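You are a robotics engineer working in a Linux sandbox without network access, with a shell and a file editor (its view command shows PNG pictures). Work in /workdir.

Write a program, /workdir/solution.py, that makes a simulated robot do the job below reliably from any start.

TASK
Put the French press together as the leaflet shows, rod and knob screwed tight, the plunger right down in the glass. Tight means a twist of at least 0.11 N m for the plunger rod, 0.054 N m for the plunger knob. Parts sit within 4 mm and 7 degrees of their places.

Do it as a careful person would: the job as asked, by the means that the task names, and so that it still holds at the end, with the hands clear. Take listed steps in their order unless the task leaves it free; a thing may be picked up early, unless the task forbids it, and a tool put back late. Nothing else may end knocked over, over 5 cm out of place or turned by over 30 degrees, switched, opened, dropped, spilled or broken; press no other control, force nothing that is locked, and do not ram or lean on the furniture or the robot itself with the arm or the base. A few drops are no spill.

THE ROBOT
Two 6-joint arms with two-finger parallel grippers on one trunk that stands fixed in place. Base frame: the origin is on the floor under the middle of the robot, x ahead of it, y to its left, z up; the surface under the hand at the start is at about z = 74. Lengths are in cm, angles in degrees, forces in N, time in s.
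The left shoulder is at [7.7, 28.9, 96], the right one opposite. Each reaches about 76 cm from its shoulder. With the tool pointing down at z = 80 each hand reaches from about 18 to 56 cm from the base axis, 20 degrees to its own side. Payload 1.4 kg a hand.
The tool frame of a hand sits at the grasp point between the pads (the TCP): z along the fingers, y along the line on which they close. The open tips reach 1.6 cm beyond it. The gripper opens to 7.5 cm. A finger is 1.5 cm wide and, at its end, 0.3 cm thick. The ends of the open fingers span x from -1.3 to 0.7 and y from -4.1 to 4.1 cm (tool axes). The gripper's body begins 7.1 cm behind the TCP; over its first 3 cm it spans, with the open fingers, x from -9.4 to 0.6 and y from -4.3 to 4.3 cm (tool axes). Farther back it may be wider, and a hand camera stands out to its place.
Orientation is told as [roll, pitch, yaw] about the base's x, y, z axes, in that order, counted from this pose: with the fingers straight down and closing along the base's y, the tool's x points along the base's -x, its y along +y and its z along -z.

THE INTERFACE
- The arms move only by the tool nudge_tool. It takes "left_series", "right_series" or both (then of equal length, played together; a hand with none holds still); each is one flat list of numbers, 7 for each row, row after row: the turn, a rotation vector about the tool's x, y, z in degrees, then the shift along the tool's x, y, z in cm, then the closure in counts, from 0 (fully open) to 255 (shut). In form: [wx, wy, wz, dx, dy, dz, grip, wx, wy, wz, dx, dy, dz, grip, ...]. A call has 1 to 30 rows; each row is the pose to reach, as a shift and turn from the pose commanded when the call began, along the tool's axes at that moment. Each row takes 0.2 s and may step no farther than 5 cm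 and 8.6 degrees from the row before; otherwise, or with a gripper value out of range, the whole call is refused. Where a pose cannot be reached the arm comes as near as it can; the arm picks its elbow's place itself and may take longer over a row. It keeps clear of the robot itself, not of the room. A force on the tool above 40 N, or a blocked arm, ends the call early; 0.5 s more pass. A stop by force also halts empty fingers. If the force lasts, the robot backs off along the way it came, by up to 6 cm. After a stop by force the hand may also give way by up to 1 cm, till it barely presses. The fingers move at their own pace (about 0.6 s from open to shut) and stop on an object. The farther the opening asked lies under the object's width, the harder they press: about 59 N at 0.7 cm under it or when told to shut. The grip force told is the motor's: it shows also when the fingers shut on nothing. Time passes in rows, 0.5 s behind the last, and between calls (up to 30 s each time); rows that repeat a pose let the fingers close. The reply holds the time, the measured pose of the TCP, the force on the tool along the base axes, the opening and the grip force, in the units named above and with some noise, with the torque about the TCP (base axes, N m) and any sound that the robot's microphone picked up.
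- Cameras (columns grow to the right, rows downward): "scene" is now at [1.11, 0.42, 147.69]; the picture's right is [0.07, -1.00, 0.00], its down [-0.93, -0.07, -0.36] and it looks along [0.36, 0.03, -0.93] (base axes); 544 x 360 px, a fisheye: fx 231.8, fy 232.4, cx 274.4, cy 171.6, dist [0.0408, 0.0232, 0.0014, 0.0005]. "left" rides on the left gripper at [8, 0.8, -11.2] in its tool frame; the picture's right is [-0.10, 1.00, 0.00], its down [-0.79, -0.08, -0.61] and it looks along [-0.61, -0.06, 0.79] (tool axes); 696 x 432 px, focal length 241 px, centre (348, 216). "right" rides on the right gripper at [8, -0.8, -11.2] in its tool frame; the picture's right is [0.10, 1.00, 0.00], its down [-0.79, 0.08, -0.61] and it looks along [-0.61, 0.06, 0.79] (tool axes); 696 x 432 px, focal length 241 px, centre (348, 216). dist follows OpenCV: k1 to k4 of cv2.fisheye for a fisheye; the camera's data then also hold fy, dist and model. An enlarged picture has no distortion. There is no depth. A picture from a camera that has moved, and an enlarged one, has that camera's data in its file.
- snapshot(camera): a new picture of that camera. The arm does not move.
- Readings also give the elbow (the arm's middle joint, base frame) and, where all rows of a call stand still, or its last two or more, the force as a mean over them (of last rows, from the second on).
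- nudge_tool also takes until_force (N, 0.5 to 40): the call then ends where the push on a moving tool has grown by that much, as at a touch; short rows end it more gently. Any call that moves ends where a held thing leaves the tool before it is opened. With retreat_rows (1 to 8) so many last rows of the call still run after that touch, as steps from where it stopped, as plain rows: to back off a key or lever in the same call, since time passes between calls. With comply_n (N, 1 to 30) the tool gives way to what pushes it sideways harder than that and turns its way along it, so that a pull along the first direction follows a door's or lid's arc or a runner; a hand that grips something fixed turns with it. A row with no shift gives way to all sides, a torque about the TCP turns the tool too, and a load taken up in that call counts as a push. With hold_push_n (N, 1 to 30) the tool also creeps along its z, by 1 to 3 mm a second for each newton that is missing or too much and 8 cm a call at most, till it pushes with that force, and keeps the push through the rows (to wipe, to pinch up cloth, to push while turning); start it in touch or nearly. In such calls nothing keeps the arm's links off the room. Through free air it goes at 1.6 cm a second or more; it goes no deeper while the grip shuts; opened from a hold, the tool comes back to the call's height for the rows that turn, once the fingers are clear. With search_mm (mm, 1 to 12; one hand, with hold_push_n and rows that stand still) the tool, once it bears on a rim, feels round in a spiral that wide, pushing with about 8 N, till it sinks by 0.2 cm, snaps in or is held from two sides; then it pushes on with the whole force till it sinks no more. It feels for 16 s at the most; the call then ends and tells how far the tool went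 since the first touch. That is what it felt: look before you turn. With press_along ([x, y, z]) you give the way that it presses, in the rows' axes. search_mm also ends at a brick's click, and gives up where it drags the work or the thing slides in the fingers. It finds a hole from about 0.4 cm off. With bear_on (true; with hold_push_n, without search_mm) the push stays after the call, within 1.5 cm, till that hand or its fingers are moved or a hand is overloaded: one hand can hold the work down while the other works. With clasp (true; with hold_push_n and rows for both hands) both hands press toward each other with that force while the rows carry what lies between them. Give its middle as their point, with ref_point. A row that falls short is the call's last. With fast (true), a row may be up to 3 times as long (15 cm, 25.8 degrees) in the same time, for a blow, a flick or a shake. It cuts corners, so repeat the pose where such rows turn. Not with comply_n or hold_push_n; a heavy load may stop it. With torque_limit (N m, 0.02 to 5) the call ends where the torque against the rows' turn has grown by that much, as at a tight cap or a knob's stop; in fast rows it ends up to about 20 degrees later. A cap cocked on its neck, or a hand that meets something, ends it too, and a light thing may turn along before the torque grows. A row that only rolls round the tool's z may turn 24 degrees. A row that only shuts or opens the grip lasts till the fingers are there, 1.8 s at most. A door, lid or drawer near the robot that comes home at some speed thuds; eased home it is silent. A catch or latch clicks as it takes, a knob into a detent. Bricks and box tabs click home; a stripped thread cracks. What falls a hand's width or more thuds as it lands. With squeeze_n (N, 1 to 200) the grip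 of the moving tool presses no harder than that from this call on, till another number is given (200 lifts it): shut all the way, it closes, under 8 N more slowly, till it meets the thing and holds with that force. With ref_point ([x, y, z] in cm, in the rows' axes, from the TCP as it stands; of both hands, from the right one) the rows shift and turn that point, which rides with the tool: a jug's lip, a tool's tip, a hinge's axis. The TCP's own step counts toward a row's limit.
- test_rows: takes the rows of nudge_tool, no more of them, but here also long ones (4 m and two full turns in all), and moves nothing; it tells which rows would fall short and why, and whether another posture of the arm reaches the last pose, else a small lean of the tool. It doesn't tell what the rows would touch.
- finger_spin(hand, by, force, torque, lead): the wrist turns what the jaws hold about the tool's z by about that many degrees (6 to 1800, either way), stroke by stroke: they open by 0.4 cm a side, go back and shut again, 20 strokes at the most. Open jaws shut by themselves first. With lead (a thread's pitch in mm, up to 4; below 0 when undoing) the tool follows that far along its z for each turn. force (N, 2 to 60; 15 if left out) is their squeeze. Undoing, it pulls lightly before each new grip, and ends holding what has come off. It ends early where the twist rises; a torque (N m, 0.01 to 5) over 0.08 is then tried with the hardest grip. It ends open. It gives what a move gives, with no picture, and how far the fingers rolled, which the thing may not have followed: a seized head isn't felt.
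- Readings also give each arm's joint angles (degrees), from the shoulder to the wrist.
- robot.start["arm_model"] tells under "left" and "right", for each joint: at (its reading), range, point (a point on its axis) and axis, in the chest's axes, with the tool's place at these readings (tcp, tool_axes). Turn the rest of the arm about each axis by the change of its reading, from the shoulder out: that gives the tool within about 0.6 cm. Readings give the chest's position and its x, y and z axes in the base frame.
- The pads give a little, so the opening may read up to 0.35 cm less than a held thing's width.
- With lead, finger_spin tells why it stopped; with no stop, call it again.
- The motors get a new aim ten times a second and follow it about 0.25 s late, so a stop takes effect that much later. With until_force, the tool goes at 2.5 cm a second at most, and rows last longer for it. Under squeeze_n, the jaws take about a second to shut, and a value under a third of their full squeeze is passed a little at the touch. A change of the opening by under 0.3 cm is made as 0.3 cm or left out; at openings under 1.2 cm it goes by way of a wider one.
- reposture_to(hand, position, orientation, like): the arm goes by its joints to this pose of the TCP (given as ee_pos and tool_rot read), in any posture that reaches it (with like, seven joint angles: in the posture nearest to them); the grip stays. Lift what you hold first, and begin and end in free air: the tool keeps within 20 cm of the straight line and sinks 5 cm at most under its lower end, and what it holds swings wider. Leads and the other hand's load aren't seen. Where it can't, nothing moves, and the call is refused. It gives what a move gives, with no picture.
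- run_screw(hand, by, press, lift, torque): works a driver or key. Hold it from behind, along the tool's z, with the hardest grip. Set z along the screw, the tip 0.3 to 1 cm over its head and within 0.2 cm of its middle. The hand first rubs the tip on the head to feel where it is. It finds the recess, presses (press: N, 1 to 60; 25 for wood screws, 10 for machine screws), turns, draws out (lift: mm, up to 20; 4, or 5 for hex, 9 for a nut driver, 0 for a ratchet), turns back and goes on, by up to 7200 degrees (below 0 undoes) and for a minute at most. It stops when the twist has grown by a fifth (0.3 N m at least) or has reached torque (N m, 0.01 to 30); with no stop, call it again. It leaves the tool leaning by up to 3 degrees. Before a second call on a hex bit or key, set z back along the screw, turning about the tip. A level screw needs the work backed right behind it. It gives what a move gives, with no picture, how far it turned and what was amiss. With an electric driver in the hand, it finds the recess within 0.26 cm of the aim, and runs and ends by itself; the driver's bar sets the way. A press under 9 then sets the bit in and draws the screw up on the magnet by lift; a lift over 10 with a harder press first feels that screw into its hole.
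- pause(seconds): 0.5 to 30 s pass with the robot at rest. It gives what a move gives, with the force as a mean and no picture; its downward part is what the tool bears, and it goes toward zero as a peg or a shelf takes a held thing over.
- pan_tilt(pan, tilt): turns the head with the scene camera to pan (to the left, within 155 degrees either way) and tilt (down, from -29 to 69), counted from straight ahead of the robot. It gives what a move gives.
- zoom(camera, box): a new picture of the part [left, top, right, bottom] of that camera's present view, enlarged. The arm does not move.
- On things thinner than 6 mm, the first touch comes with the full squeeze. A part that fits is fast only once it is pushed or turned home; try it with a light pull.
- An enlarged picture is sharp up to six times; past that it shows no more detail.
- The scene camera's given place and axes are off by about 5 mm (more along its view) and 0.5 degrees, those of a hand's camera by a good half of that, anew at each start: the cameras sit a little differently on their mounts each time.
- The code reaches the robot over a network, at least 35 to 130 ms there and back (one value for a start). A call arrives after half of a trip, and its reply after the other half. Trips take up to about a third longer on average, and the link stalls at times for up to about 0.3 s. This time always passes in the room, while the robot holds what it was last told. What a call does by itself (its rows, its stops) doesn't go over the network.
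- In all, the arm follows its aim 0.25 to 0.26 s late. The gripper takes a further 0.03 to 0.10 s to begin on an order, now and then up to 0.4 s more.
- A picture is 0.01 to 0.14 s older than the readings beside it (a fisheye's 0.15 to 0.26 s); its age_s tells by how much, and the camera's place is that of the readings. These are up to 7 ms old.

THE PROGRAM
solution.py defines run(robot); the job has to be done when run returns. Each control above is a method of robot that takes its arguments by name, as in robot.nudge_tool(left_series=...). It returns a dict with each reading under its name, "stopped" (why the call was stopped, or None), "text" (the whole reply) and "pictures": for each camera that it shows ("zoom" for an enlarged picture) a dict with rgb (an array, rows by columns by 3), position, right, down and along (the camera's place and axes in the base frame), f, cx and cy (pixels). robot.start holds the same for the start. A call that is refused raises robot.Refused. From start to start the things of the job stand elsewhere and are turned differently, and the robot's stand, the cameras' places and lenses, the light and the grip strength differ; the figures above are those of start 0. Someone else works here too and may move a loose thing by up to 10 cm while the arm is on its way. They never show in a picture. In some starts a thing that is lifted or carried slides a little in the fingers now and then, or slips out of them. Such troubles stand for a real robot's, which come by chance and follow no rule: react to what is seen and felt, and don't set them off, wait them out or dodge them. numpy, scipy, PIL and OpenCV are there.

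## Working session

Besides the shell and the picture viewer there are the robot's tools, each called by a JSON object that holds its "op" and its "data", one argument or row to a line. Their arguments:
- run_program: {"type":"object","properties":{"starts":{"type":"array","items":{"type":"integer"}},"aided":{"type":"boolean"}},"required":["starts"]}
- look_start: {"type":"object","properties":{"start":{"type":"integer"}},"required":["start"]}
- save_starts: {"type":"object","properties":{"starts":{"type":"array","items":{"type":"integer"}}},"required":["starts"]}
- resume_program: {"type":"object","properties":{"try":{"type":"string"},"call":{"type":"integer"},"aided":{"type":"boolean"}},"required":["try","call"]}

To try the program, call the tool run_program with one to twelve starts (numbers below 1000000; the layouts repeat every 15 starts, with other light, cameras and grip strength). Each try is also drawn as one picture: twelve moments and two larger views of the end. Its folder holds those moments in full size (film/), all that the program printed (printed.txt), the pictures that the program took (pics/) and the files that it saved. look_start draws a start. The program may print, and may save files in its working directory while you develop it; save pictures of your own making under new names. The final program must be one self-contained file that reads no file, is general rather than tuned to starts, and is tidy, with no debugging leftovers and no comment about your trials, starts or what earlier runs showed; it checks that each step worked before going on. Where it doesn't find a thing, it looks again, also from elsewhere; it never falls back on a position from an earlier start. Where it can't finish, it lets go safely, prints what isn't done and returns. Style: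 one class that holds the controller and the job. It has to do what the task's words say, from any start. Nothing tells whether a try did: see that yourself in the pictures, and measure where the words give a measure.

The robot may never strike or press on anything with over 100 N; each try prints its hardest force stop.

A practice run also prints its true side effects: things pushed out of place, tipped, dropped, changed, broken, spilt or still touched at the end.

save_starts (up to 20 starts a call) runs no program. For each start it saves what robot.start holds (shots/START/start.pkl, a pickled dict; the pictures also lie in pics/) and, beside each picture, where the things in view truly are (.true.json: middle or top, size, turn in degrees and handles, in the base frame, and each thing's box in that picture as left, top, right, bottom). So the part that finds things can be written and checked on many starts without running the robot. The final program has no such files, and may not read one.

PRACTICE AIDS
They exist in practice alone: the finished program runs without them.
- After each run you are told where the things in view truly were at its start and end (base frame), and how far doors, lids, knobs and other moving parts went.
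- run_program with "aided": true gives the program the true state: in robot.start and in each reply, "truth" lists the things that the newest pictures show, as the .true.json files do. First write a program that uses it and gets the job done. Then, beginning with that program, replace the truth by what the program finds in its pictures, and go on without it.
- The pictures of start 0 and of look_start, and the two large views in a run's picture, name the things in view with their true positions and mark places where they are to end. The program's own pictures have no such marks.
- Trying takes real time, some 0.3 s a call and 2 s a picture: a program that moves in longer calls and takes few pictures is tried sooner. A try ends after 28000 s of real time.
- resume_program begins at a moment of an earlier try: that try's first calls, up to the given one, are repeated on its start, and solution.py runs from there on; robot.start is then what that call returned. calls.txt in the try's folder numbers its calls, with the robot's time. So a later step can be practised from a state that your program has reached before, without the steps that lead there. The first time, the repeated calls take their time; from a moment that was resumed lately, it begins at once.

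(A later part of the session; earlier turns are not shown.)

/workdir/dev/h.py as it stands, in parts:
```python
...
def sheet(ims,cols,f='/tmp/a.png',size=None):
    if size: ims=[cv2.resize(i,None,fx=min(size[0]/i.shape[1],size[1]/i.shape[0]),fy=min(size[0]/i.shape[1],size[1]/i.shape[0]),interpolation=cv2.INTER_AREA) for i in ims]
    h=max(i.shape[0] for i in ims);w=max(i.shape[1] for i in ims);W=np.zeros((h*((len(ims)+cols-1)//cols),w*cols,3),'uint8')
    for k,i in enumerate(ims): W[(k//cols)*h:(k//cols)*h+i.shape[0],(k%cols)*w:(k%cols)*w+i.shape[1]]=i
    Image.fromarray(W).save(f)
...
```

```bash
cd /workdir; for s in 1005 1006 1007 1008 1009 1011 1012 1014 1015 1017 1018 1019; do echo == $s; grep -E '^>>|SEATS|RECOVER' runs/050_start$s/log.txt | cut -c1-150; done
```

```text
== 1005
>> Trouble: the guide bush is not where it was.
 RECOVER call 529 0
  SEATS [-0.15  0.01 -0.01 -0.08  0.16]
== 1006
>> Trouble: the left arm was stopped (stopped in row 6 (left hand): the held thing left the tool; the commanded pose is now the measured one).
 RECOVER call 732 0
>> Trouble: the left arm was stopped (stopped in row 8 (left hand): the held thing left the tool; the commanded pose is now the measured one).
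 RECOVER call 863 0
  SEATS [-0.08 -0.   -0.01 -0.02  0.16]
== 1007
  SEATS [-0.12 -0.01 -0.02 -0.09  0.08]
== 1008
  SEATS [-0.08  0.01 -0.    0.    0.17]
== 1009
>> Trouble: the guide bush does not go onto the plunger rod.
 RECOVER call 559 0
  SEATS [-0.05 -0.01 -0.   -0.01  0.17]
== 1011
>> Trouble: the left arm was stopped (stopped in row 9 (left hand): the held thing left the tool; the commanded pose is now the measured one).
 RECOVER call 68 0
>> Trouble: there is no room to work with the silver mesh.
 RECOVER call 97 0
>> Trouble: there is no room to work with the silver mesh.
 RECOVER call 118 0
>> Trouble: there is no room to work with the silver mesh.
 RECOVER call 141 0
>> Trouble: there is no room to work with the silver mesh.
 RECOVER call 164 0
== 1012
  SEATS [-0.1   0.01 -0.03 -0.05  0.08]
== 1014
  SEATS [-0.07  0.01  0.11 -0.02  0.13]
== 1015
  SEATS [-0.59 -0.04 -0.01  0.08 -0.1 ]
== 1017
>> Trouble: the left arm was stopped (stopped in row 5 (left hand): the held thing left the tool; the commanded pose is now the measured one).
 RECOVER call 463 0
  SEATS [ 0.01 -0.13  0.08  0.08  0.04]
== 1018
  SEATS [-0.09  0.    0.02 -0.04  0.13]
== 1019
>> Trouble: the cross plate is not where it was.
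 RECOVER call 33 0
  SEATS [-0.06  0.04  0.02  0.01  0.15]
```

```bash
cd /workdir; cat dev/lg.sh; dev/lg.sh 050_start1011 1 170; dev/lg.sh 050_start1011 2 170 | head -90
```

```text
#!/bin/bash
# lg.sh run from-step
sed -n "/STEP ${2:-0} /,\$p" /workdir/runs/$1*/log.txt | grep -v '^    ' | sed 's/  */ /g; s/\[ /[/g; s/\([ \[-]\)0\./\1./g' | cut -c1-${3:-150}
STEP 1 call 28 t 66.0
 pick right cross plate lean 0 q [44. 62. 58. 60. 90. -98.]
 o7 c33 r f240 cro76 sil63 red72 gol59 spi69 rod67 fra64 | .1 .08
 o8 c36 r f240 cro72 sil67 red72 gol62 spi64 rod50 fra61 | .0 .03
 o9 c42 r f240 sil66 red71 gol59 spi67 rod61 fra65 | .1 .01 load [.01 .01 .01]
 o10 c42 r f240 cro65 | .0 .00 load [-.02 .04 -.01]
 width .49 28.5
 PUT cross plate [35. -2. 74.]
 o11 c44 r f240 gua72 fra59 | .2 .09 load [.04 .06 .06]
 o12 c44 r f240 cro69 | .0 .00 load [.02 .02 -.02]
 o13 c49 r f240 cro76 gua76 fra60 | .1 .03
STEP 2 call 49 t 113.7
 pick left silver mesh lean 0 q [-2. 48. 85. 47. 90. 88.]
 o14 c55 l f240 sil79 red76 gol77 spi77 rod73 | .6 .32
 o15 c58 l f240 sil79 red75 gol76 spi76 rod74 | .1 .09
 o16 c63 l f240 red77 gol77 spi78 rod73 | .1 .09 load [.03 -.09 .02]
 o17 c63 l f240 sil79 | .0 .01 load [.01 .11 -.03]
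 width 5.54 26.4
 o18 c66 l f240 cro75 gol63 lid82 kno79 gla67 fra72 | .2 .09 load [-.03 .1 -.03]
 o19 c66 l f240 sil73 | .0 .01 load [-.1 -.04 -.19]
 c68 stopped in row 9 (left hand): the held thing left the tool; the commanded pose is now the measured one
>> Trouble: the left arm was stopped (stopped in row 9 (left hand): the held thing left the tool; the commanded pose is now the measured one).
 RECOVER call 68 0
 o20 c80 s f749 cro60 red76 gol80 spi77 rod69 gua76 lid75 bus86 kno71 gla68 fra72 | .1 .03
 o21 c82 l f240 cro67 red60 gol68 spi79 lid83 bus60 gla63 fra70 | .2 .02
 o22 c84 l f240 red77 spi80 rod72 gua79 lid85 bus85 gla61 fra73 | .1 .09
 o23 c86 l f240 cro70 sil49 gua77 lid85 bus82 kno70 gla65 fra74 | .3 .11
 o24 c89 r f240 cro56 red57 gol61 spi67 rod63 kno71 fra66 | .3 .10
 o25 c91 r f240 sil39 red66 gol66 spi70 rod65 gua77 lid81 bus82 kno77 gla51 fra70 | .2 .05
 o26 c93 r f240 sil53 red59 gol60 spi72 rod72 gua77 bus80 gla65 fra74 | .1 .07
 o27 c96 r f240 cro60 sil42 red60 spi66 rod68 gua62 bus60 kno70 fra66 | .2 .09
 found [('cro', array([35., -2.])), ('sil', array([67., 21.])), ('red', array([52., 18.])), ('gol', array([41., 25.])), ('spi', array([43., 16.])), ('rod', array([57., 25
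>> Trouble: there is no room to work with the silver mesh.
 RECOVER call 97 0
 o28 c103 s f749 cro64 sil22 red77 gol80 spi77 rod70 gua76 lid75 bus86 kno71 gla67 fra71 | .0 .02
 o29 c105 l f240 cro67 red60 gol69 spi80 lid84 bus59 gla62 fra71 | .2 .06
 o30 c107 l f240 red76 spi79 rod71 gua78 lid85 bus85 gla59 fra74 | .1 .05
 o31 c109 l f240 cro76 sil48 gua79 lid84 bus79 kno64 gla65 fra73 | .2 .08
 o32 c112 r f240 cro56 sil47 red59 gol60 spi69 rod69 gua76 kno76 fra66 | .2 .07
 o33 c114 r f240 sil41 red63 gol66 spi70 rod63 gua77 lid81 bus82 kno77 gla48 fra69 | .2 .06
 o34 c116 r f240 sil55 red58 gol60 spi73 gua75 bus82 gla65 fra76 | .1 .05
 found [('cro', array([35., -2.])), ('sil', array([68., 16.])), ('red', array([52., 18.])), ('gol', array([41., 25.])), ('spi', array([43., 16.])), ('rod', array([57., 25
>> Trouble: there is no room to work with the silver mesh.
 RECOVER call 118 0
 o35 c124 s f749 cro66 sil32 red77 gol80 spi77 rod70 gua77 lid75 bus86 kno71 gla67 fra71 | .0 .01
 o36 c126 l f240 cro66 red57 gol70 spi79 lid81 bus67 gla60 fra72 | .1 .04
 o37 c128 l f240 red76 spi78 rod71 gua78 lid86 bus80 gla60 fra74 | .1 .07
 o38 c130 l f240 cro84 sil45 gua76 lid85 bus77 kno64 gla64 fra72 | .2 .12
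 o39 c133 r f240 cro56 sil24 red57 gol60 spi68 rod64 gua75 kno74 fra66 | .3 .04
 o40 c135 r f240 sil48 red65 gol67 spi69 rod65 gua76 lid82 bus81 kno75 gla47 fra69 | .2 .05
 o41 c137 r f240 sil54 red61 gol58 spi72 gua75 bus82 gla64 fra74 | .2 .07
 o42 c140 r f240 cro61 sil44 red59 spi66 rod70 gua65 bus66 kno76 fra67 | .2 .08
 found [('cro', array([35., -2.])), ('sil', array([66., 21.])), ('red', array([52., 18.])), ('gol', array([41., 25.])), ('spi', array([43., 16.])), ('rod', array([57., 25
>> Trouble: there is no room to work with the silver mesh.
 RECOVER call 141 0
 o43 c147 s f749 cro67 sil22 red77 gol79 spi77 rod69 gua76 lid76 bus86 kno72 gla66 fra71 | .0 .01
 o44 c149 l f240 cro68 red61 gol68 spi80 lid84 bus69 gla62 fra73 | .2 .03
 o45 c151 l f240 red76 gol82 spi75 rod73 gua79 lid86 bus83 gla62 fra73 | .1 .11
 o46 c153 l f240 cro86 sil46 gua77 lid84 bus78 kno66 gla62 fra71 | .3 .09
 o47 c156 r f240 cro57 sil23 red57 gol59 spi65 rod66 gua77 kno75 fra66 | .3 .08
 o48 c158 r f240 sil41 red62 gol65 spi69 rod59 gua77 lid81 bus78 kno78 gla46 fra68 | .2 .04
 o49 c160 r f240 sil53 red63 gol59 spi74 gua76 bus82 gla64 fra78 | .1 .02
 o50 c163 r f240 cro59 sil44 red59 spi64 rod71 gua68 bus64 kno77 fra66 | .2 .06
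 found [('cro', array([35., -2.])), ('sil', array([66., 21.])), ('red', array([52., 18.])), ('gol', array([41., 25.])), ('spi', array([43., 16.])), ('rod', array([57., 25
>> Trouble: there is no room to work with the silver mesh.
Traceback (most recent call last):
 File "solution.py", line 1954, in run
 File "solution.py", line 1757, in attempt
<run_path>.Trouble: it went wrong 5 times

 RECOVER call 164 0
STEP 2 call 49 t 113.7
 pick left silver mesh lean 0 q [-2. 48. 85. 47. 90. 88.]
 o14 c55 l f240 sil79 red76 gol77 spi77 rod73 | .6 .32
 o15 c58 l f240 sil79 red75 gol76 spi76 rod74 | .1 .09
 o16 c63 l f240 red77 gol77 spi78 rod73 | .1 .09 load [.03 -.09 .02]
 o17 c63 l f240 sil79 | .0 .01 load [.01 .11 -.03]
 width 5.54 26.4
 o18 c66 l f240 cro75 gol63 lid82 kno79 gla67 fra72 | .2 .09 load [-.03 .1 -.03]
 o19 c66 l f240 sil73 | .0 .01 load [-.1 -.04 -.19]
 c68 stopped in row 9 (left hand): the held thing left the tool; the commanded pose is now the measured one
>> Trouble: the left arm was stopped (stopped in row 9 (left hand): the held thing left the tool; the commanded pose is now the measured one).
 RECOVER call 68 0
 o20 c80 s f749 cro60 red76 gol80 spi77 rod69 gua76 lid75 bus86 kno71 gla68 fra72 | .1 .03
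 o21 c82 l f240 cro67 red60 gol68 spi79 lid83 bus60 gla63 fra70 | .2 .02
 o22 c84 l f240 red77 spi80 rod72 gua79 lid85 bus85 gla61 fra73 | .1 .09
 o23 c86 l f240 cro70 sil49 gua77 lid85 bus82 kno70 gla65 fra74 | .3 .11
 o24 c89 r f240 cro56 red57 gol61 spi67 rod63 kno71 fra66 | .3 .10
 o25 c91 r f240 sil39 red66 gol66 spi70 rod65 gua77 lid81 bus82 kno77 gla51 fra70 | .2 .05
 o26 c93 r f240 sil53 red59 gol60 spi72 rod72 gua77 bus80 gla65 fra74 | .1 .07
 o27 c96 r f240 cro60 sil42 red60 spi66 rod68 gua62 bus60 kno70 fra66 | .2 .09
 found [('cro', array([35., -2.])), ('sil', array([67., 21.])), ('red', array([52., 18.])), ('gol', array([41., 25.])), ('spi', array([43., 16.])), ('rod', array([57., 25
>> Trouble: there is no room to work with the silver mesh.
 RECOVER call 97 0
 o28 c103 s f749 cro64 sil22 red77 gol80 spi77 rod70 gua76 lid75 bus86 kno71 gla67 fra71 | .0 .02
 o29 c105 l f240 cro67 red60 gol69 spi80 lid84 bus59 gla62 fra71 | .2 .06
 o30 c107 l f240 red76 spi79 rod71 gua78 lid85 bus85 gla59 fra74 | .1 .05
 o31 c109 l f240 cro76 sil48 gua79 lid84 bus79 kno64 gla65 fra73 | .2 .08
 o32 c112 r f240 cro56 sil47 red59 gol60 spi69 rod69 gua76 kno76 fra66 | .2 .07
 o33 c114 r f240 sil41 red63 gol66 spi70 rod63 gua77 lid81 bus82 kno77 gla48 fra69 | .2 .06
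 o34 c116 r f240 sil55 red58 gol60 spi73 gua75 bus82 gla65 fra76 | .1 .05
 found [('cro', array([35., -2.])), ('sil', array([68., 16.])), ('red', array([52., 18.])), ('gol', array([41., 25.])), ('spi', array([43., 16.])), ('rod', array([57., 25
>> Trouble: there is no room to work with the silver mesh.
 RECOVER call 118 0
 o35 c124 s f749 cro66 sil32 red77 gol80 spi77 rod70 gua77 lid75 bus86 kno71 gla67 fra71 | .0 .01
 o36 c126 l f240 cro66 red57 gol70 spi79 lid81 bus67 gla60 fra72 | .1 .04
 o37 c128 l f240 red76 spi78 rod71 gua78 lid86 bus80 gla60 fra74 | .1 .07
 o38 c130 l f240 cro84 sil45 gua76 lid85 bus77 kno64 gla64 fra72 | .2 .12
 o39 c133 r f240 cro56 sil24 red57 gol60 spi68 rod64 gua75 kno74 fra66 | .3 .04
 o40 c135 r f240 sil48 red65 gol67 spi69 rod65 gua76 lid82 bus81 kno75 gla47 fra69 | .2 .05
 o41 c137 r f240 sil54 red61 gol58 spi72 gua75 bus82 gla64 fra74 | .2 .07
 o42 c140 r f240 cro61 sil44 red59 spi66 rod70 gua65 bus66 kno76 fra67 | .2 .08
 found [('cro', array([35., -2.])), ('sil', array([66., 21.])), ('red', array([52., 18.])), ('gol', array([41., 25.])), ('spi', array([43., 16.])), ('rod', array([57., 25
>> Trouble: there is no room to work with the silver mesh.
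 RECOVER call 141 0
 o43 c147 s f749 cro67 sil22 red77 gol79 spi77 rod69 gua76 lid76 bus86 kno72 gla66 fra71 | .0 .01
 o44 c149 l f240 cro68 red61 gol68 spi80 lid84 bus69 gla62 fra73 | .2 .03
 o45 c151 l f240 red76 gol82 spi75 rod73 gua79 lid86 bus83 gla62 fra73 | .1 .11
 o46 c153 l f240 cro86 sil46 gua77 lid84 bus78 kno66 gla62 fra71 | .3 .09
 o47 c156 r f240 cro57 sil23 red57 gol59 spi65 rod66 gua77 kno75 fra66 | .3 .08
 o48 c158 r f240 sil41 red62 gol65 spi69 rod59 gua77 lid81 bus78 kno78 gla46 fra68 | .2 .04
 o49 c160 r f240 sil53 red63 gol59 spi74 gua76 bus82 gla64 fra78 | .1 .02
 o50 c163 r f240 cro59 sil44 red59 spi64 rod71 gua68 bus64 kno77 fra66 | .2 .06
 found [('cro', array([35., -2.])), ('sil', array([66., 21.])), ('red', array([52., 18.])), ('gol', array([41., 25.])), ('spi', array([43., 16.])), ('rod', array([57., 25
>> Trouble: there is no room to work with the silver mesh.
Traceback (most recent call last):
 File "solution.py", line 1954, in run
 File "solution.py", line 1757, in attempt
<run_path>.Trouble: it went wrong 5 times

 RECOVER call 164 0
```

```bash
cd /workdir; f(){ grep -n -B$3 -A$4 "c$2 stopped" runs/050_start$1/log.txt | sed 's/  */ /g; s/\[ /[/g; s/\([ \[-]\)0\./\1./g' | cut -c1-150; grep -B3 "^c$2 " runs/050_start$1/send.txt | sed 's/  */ /g' | sed 's/dq.*F/F/' | cut -c1-200; echo; }; f 1011 68 0 0; f 1006 732 7 9; f 1006 863 7 9; f 1017 463 7 9; grep -l "left the tool" runs/04*/log.txt
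```

```text
29: c68 stopped in row 9 (left hand): the held thing left the tool; the commanded pose is now the measured one
c64 l n30 F [-1.1 0.9 0.8] z 83.11 w 5.53
c65 l n5 F [ 0.4 -0.4 0.3] z 81.40 w 5.53
c67 l n10 F [ 1.2 -0.5 0.1] z 80.68 w 5.53
c68 l n10 F [ 1. -1.7 -0.7] z 80.44 w 2.02 stopped in row 9 (left hand): the held thing left the tool; the commanded pose is now the measured one

314- o220 c712 l f240 cro66 sil69 red53 gol55 spi70 rod66 gua75 lid77 bus81 kno78 gla61 fra80 | .1 .09
315- STROKE l 45 26 True [-.06 -.04 -.07] h 15.79
316- o221 c720 l f240 cro60 sil71 red49 gol50 spi69 rod64 gua65 lid79 bus84 kno80 gla63 | .2 .12
317-STEP 14 call 722 t 1689.0
318- pick left glass beaker lean 32 q [33. 37. 89. 22. 91. 2.]
319- o222 c725 l f240 gla63 fra72 | .3 .21
320- o223 c728 l f240 lid87 gla61 fra73 | .1 .06
321: c732 stopped in row 6 (left hand): the held thing left the tool; the commanded pose is now the measured one
322->> Trouble: the left arm was stopped (stopped in row 6 (left hand): the held thing left the tool; the commanded pose is now the measured one).
323- RECOVER call 732 0
324- o224 c744 s f749 cro55 sil81 red48 gol65 spi73 rod74 gua59 lid80 bus91 kno69 fra72 | .0 .01
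325- found [('cro', array([35., -2.])), ('gla', array([49., 3.])), ('fra', array([60., 16.]))] missing []
326- pick left glass beaker lean 32 q [32. 38. 88. 22. 87. -5.]
327- o225 c748 l f240 lid80 bus89 gla59 fra70 | .1 .05
328- settle [-.14 .07 .22] 1
329- o226 c751 l f240 lid74 gla57 fra73 | .0 .05
330- o227 c759 l f240 lid76 fra73 | .1 .03 load [-.02 . -.03]
c729 l n6 F [ 0.3 -0.1 0.5] z 84.72 w 7.48
c730 l n10 F [-0.8 -0.2 -0.4] z 84.53 w 7.48
c731 l n2 F [ 0.5 -0.9 -0.2] z 84.56 w 6.52
c732 l n6 F [ 0.3 -0.8 0.5] z 88.75 w 3.04 stopped in row 6 (left hand): the held thing left the tool; the commanded pose is now the measured one

378- pick left glass beaker lean 72 q [56. 42. 114. -48. 79. -4.]
379- o263 c852 l f240 cro66 sil71 red76 gol69 spi72 rod71 gua74 lid66 kno77 gla65 | 2.2 1.28
380- settle [.06 -.04 .23] 2
381- o264 c856 l f240 cro68 sil68 red72 gol71 spi69 rod72 gua66 lid67 gla65 | .3 .06
382- o265 c862 l f240 | .0 .00 load [. . .]
383- o266 c862 l f240 gla69 cro81 sil79 red77 gol70 spi69 rod75 gua52 lid78 | .0 .01 load [-.09 .19 -.06]
384- width 6.56 33.0
385: c863 stopped in row 8 (left hand): the held thing left the tool; the commanded pose is now the measured one
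386->> Trouble: the left arm was stopped (stopped in row 8 (left hand): the held thing left the tool; the commanded pose is now the measured one).
387- RECOVER call 863 0
388- o267 c873 s f749 fra70 | .5 .16
389- found [('gla', array([38., -16.])), ('fra', array([60., 16.]))] missing []
390- pick left glass beaker lean 72 q [54. 40. 118. -50. 84. -2.]
391- o268 c877 l f240 cro69 sil70 red75 gol73 spi70 rod74 gua77 lid62 kno83 gla64 | .3 .51
392- o269 c880 l f240 cro70 sil70 red72 gol68 spi69 rod72 gua65 lid66 gla62 | .2 .03
393- o270 c887 l f240 | .0 .00 load [. . .]
394- o271 c887 l f240 gla62 cro72 sil79 red77 gol72 spi68 rod74 gua40 lid82 | .0 .00 load [-.05 .15 -.03]
c859 l n10 F [0.1 0.2 0. ] z 83.94 w 7.52
c860 l n2 F [-0.7 0.4 -1.3] z 83.94 w 6.56
c861 l n7 F [ 0. -0.1 -3.8] z 86.80 w 6.56
c863 l n30 F [-0.2 -1.1 -0.7] z 92.19 w 4.08 stopped in row 8 (left hand): the held thing left the tool; the commanded pose is now the measured one

203- pick left copper lid lean 0 q [60. 34. 110. 36. 90. 7.]
204- o144 c454 l f240 cro84 sil79 red86 gol83 spi65 gua81 lid73 | .6 .40
205- settle [.08 -.07 .21] 1
206- o145 c457 l f240 cro87 sil80 red87 gol85 spi74 gua78 lid70 | .0 .03
207- o146 c462 l f240 cro72 sil76 red75 gol69 spi59 gua77 | .1 .02 load [.02 .01 .01]
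208- o147 c462 l f240 lid76 | .0 .00 load [.02 -.04 -.03]
209- width 2.15 25.9
210: c463 stopped in row 5 (left hand): the held thing left the tool; the commanded pose is now the measured one
211->> Trouble: the left arm was stopped (stopped in row 5 (left hand): the held thing left the tool; the commanded pose is now the measured one).
212- RECOVER call 463 0
213- o148 c473 s f748 cro69 sil61 red79 gol65 spi76 rod71 gua74 bus87 kno53 gla69 fra75 | .2 .03
214- o149 c475 l f240 cro64 sil73 red53 gol53 spi64 rod73 gua60 lid76 bus77 gla64 fra73 | .5 .34
215- o150 c477 l f240 bus83 gla61 fra74 | .2 .24
216- o151 c479 l f240 bus81 kno77 gla56 fra68 | .4 .09
217- found [('cro', array([32., 1.])), ('lid', array([21., 2.])), ('bus', array([52., -12.])), ('kno', array([31., -36.])), ('gla', array([53., -27.])
218- pick left copper lid lean 0 q [60. 34. 109. 36. 90. 15.]
219- o152 c484 l f240 cro83 red85 spi68 lid72 | .7 .35
c459 l n10 F [-1. 0.5 0.4] z 77.54 w 4.02
c460 l n2 F [ 0.1 -0.9 -0.4] z 77.56 w 2.15
c461 l n6 F [-0.2 1. -1.2] z 80.57 w 2.15
c463 l n30 F [ 0.9 -2. -0.5] z 83.66 w 0.00 stopped in row 5 (left hand): the held thing left the tool; the commanded pose is now the measured one

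runs/042_start1/log.txt
```

```bash
cd /workdir; dev/lg.sh 050_start1015 16 170; tail -32 runs/050_start1015/send.txt | sed 's/  */ /g' | sed 's/dq.*lag/lag/' | cut -c1-160
```

```text
STEP 16 call 773 t 1813.0
 pick left glass beaker lean 72 q [55. 41. 116. -49. 85. -2.]
 o238 c779 l f240 cro64 sil58 red65 gol66 spi61 rod68 gua71 lid52 kno72 gla61 fra65 | .7 .42
 o239 c782 l f240 cro64 sil58 red62 gol64 spi57 rod64 gua68 lid60 gla54 fra66 | .2 .06
 o240 c783 s f1324 gua60 lid68 bus75 kno65 gla59 fra71 | .1 .05
 o241 c783 l f240 cro64 sil59 red62 gol64 spi57 rod64 gua68 lid59 gla54 fra67 | .1 .00
 o242 c788 l f240 fra67 | .3 .22 load [-.13 .07 -.2 ]
 o243 c788 l f240 gla58 cro74 sil64 red67 gol66 spi60 rod69 gua68 lid72 | .0 .00 load [-.1 .15 -.03]
 width 6.56 32.7
 o244 c790 l f240 | .0 .00 load [. . .]
 o245 c790 l f240 gla54 cro82 sil64 red67 gol74 spi65 rod65 gua64 lid78 | .0 .00 load [-.01 . .01]
 o246 c799 r f951 cro71 sil75 red65 gol65 spi63 rod64 gla69 fra56 | .4 .09 load [-.62 -.85 .19]
 o247 c799 s f1346 gla78 fra75 | .1 .04 load [.61 .69 .17]
 o248 c799 l f485 cro72 sil62 red64 gol73 spi56 rod68 gla60 | .1 .02 load [. -. .]
 settle [.12 -.12 .29] 4
 o249 c806 r f962 cro74 sil73 red64 gol63 spi65 rod67 gla73 fra58 | .3 .21 load [-.6 -.5 -.24]
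 o250 c806 s f1347 kno80 gla69 fra74 | .0 .02 load [.42 .2 .04]
 o251 c806 l f485 cro69 sil65 red65 gol71 spi55 rod70 gla59 | .0 .00 load [.04 .03 -.14]
 o252 c811 r f951 cro70 sil74 red64 gol63 spi64 rod68 gla71 fra61 | .2 .12 load [-.16 -.13 .06]
 o253 c811 s f1347 kno94 gla52 fra74 | .2 .04 load [.18 .15 -.1 ]
 o254 c811 l f484 cro74 sil64 red65 gol72 spi54 rod72 gla58 | .1 .02 load [. . .]
 LOWER [.2 . ] [-.22 -.09 -.25]
 IN [.02 -.01 -1.7 ]
 SINK 5.6 of 7.0 [.6 -.6 -3.5]
 SINK .4 of 1.8 [-.2 -.4 -3.8]
 SINK .4 of 1.8 [-.7 -.3 -3.9]
 o255 c831 l f240 spi40 rod71 gua74 lid55 kno71 gla55 fra61 | 1.5 .43
STEP 17 call 831 t 1954.9
 o256 c835 s f1340 gua78 lid61 bus83 kno65 gla49 fra57 | .2 .17
 o257 c840 l f611 gol49 spi51 rod42 gua73 lid57 bus67 kno36 gla47 fra44 | 3.0 .83
 o258 c840 r f645 gol51 spi50 rod43 gua63 lid37 bus61 kno25 gla80 fra56 | .7 .23
 o259 c840 s f1342 gua27 lid25 bus42 kno44 gla21 fra35 | .0 .00
 SEATS [-.59 -.04 -.01 .08 -.1 ]
c795 l n10 lag [-0.15 -1.31 -1.5 -3.37 0.3 0.09] F [ 0. 0.4 -3.3] z 94.41 w 6.56
c796 r n15 lag [-0.36 -0.16 0.33 -0.02 -0.36 -0.92] F [ 0.5 -0.9 0.7] z 98.04 w 4.51
c800 l n10 lag [-0.1 -1.41 -0.57 -4.06 0.31 -0.19] F [ 0.1 -1.2 -3.8] z 93.96 w 6.56
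c801 l n10 lag [ 0.03 -1.56 -0.85 -3.62 0.41 0.16] F [ 0.7 0. -3. ] z 93.50 w 6.53
c802 l n10 lag [-0.04 -1.66 -1.12 -3.56 0.16 0.22] F [ 0.7 -0.9 -2.7] z 93.31 w 6.50
c803 l n10 lag [ 0.02 -1.58 -1.33 -3.8 0.33 -0.19] F [-0.9 0.3 -3.8] z 93.39 w 6.50
c807 l n10 lag [-0.02 -1.92 -0.97 -3.76 0.23 -0.16] F [ 1. 0.3 -3.8] z 93.63 w 6.50
c808 l n10 lag [-0.1 -1.74 -1.11 -3.64 0.2 -0.11] F [ 0.3 -0.5 -3.2] z 93.87 w 6.50
c812 l n21 lag [-0.15 -1.02 -1.17 -3.77 0.39 -0.18] F [-0.2 0.5 -3. ] z 92.37 w 6.50
c813 l n16 lag [-0.08 -1.67 -0.81 -4.37 0.19 -0.02] F [ 1.1 -1.7 -3.9] z 91.10 w 6.50
c814 l n12 lag [-0.16 -0.99 -0.95 -4.71 0.12 -0.01] F [-0.8 0. -2.4] z 90.25 w 6.50
c815 l n12 lag [-0.05 -1.34 -1. -4.61 0.24 -0.1 ] F [-0.4 -0.6 -4.2] z 88.48 w 6.50
c816 l n12 lag [-0.09 -0.99 -1.04 -4.7 0.16 0.01] F [-0.4 0. -3.1] z 87.37 w 6.50
c817 l n12 lag [ 0.07 -1.04 -1.12 -4.46 0.27 0.02] F [-1.5 0.6 -2.7] z 85.95 w 6.50
c818 l n12 lag [-0.02 -0.36 -1.04 -4.21 0.2 -0.07] F [-0.4 0.9 -1.2] z 85.35 w 6.50
c819 l n9 lag [ 0.02 -1.95 -0.96 -3.18 0.19 0.02] F [ 0.6 -0.6 -3.5] z 85.45 w 6.50
c820 l n11 lag [-0.02 -1.89 -0.93 -3.92 0.28 -0.09] F [ 1. -1. -3.4] z 85.87 w 6.50
c821 l n12 lag [ 0.08 -0.98 -1.12 -4.24 0.39 -0. ] F [-0.5 1.2 -3.9] z 85.56 w 6.50
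c822 l n12 lag [-0.01 -0.44 -1.13 -3.93 0.11 -0.2 ] F [-0.4 1. -1.4] z 85.32 w 6.50
c823 l n9 lag [ 0.07 -1.74 -1.11 -3.47 0.28 -0.11] F [-0.2 -0.4 -3.8] z 85.43 w 6.50
c824 l n11 lag [-0.07 -1.72 -1.08 -3.95 0.04 0. ] F [ 0.3 -1.2 -3.9] z 85.90 w 6.50
c825 l n12 lag [ 0.05 -1.25 -0.92 -4.27 0.3 -0.01] F [-0.6 0.4 -2.6] z 85.43 w 6.50
c826 l n12 lag [-0.06 -0.35 -1.2 -3.92 0.22 -0.11] F [-0.5 0.9 -2. ] z 85.36 w 6.50
c827 l n9 lag [-0.08 -1.92 -0.84 -3.49 0.21 -0.01] F [-0.7 -0.3 -3.9] z 85.46 w 6.50
c828 l n11 lag [ 0.01 -1.5 -1.32 -3.61 0.17 0.01] F [ 0.6 0.5 -2.5] z 86.12 w 6.50
c829 l n2 lag [ 0.05 -1.3 -0.94 -1.11 0.26 0.01] F [ 0.1 -0.2 -0.7] z 87.52 w 7.49
c830 l n8 lag [-0.07 -0.86 0.24 -0.47 0.05 0.13] F [ 1.3 -0.7 -1. ] z 89.20 w 7.49
c832 l n30 lag [-0.1 -0.21 -0.09 0.73 -0.16 -0.34] F [-0.9 -0.7 0.1] z 101.12 w 7.49
c833 l n11 lag [-0.31 -0.27 0.19 0.28 0.34 -0.25] F [ 0.9 -1.1 0.3] z 98.14 w 7.49
c834 r n15 lag [-0.52 0.62 -0.2 -0.52 -0.42 -0.01] F [0. 1.1 0.2] z 97.90 w 4.51
c836 l n5 lag [-0.11 0.25 -0.43 0.13 0.2 0.41] F [-0.9 -0.4 0.1] z 97.94 w 7.49
c837 r n15 lag [-0.23 -0.47 0.54 -0.28 -0.25 -0.63] F [ 0.1 -1.8 0.5] z 98.05 w 4.51
```

```bash
cd /workdir; ls runs/050_start1015/film runs/050_start1015/pics | tail -24; python3 - <<'EOF'
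exec(open('/workdir/dev/h.py').read())
r='runs/050_start1015/'
sheet([np.array(Image.open(r+'v%03d.jpg'%k)) for k in (255,256,257,258)],2,size=(800,560))
EOF
```

```text
863_zoom.json
863_zoom.png
868_zoom.json
868_zoom.png
869_zoom.json
869_zoom.png
870_zoom.json
870_zoom.png
874_zoom.json
874_zoom.png
875_zoom.json
875_zoom.png
876_zoom.json
876_zoom.png
896_left.json
896_left.png
900_zoom.json
900_zoom.png
903_zoom.json
903_zoom.png
904_zoom.json
904_zoom.png
905_zoom.json
905_zoom.png
```

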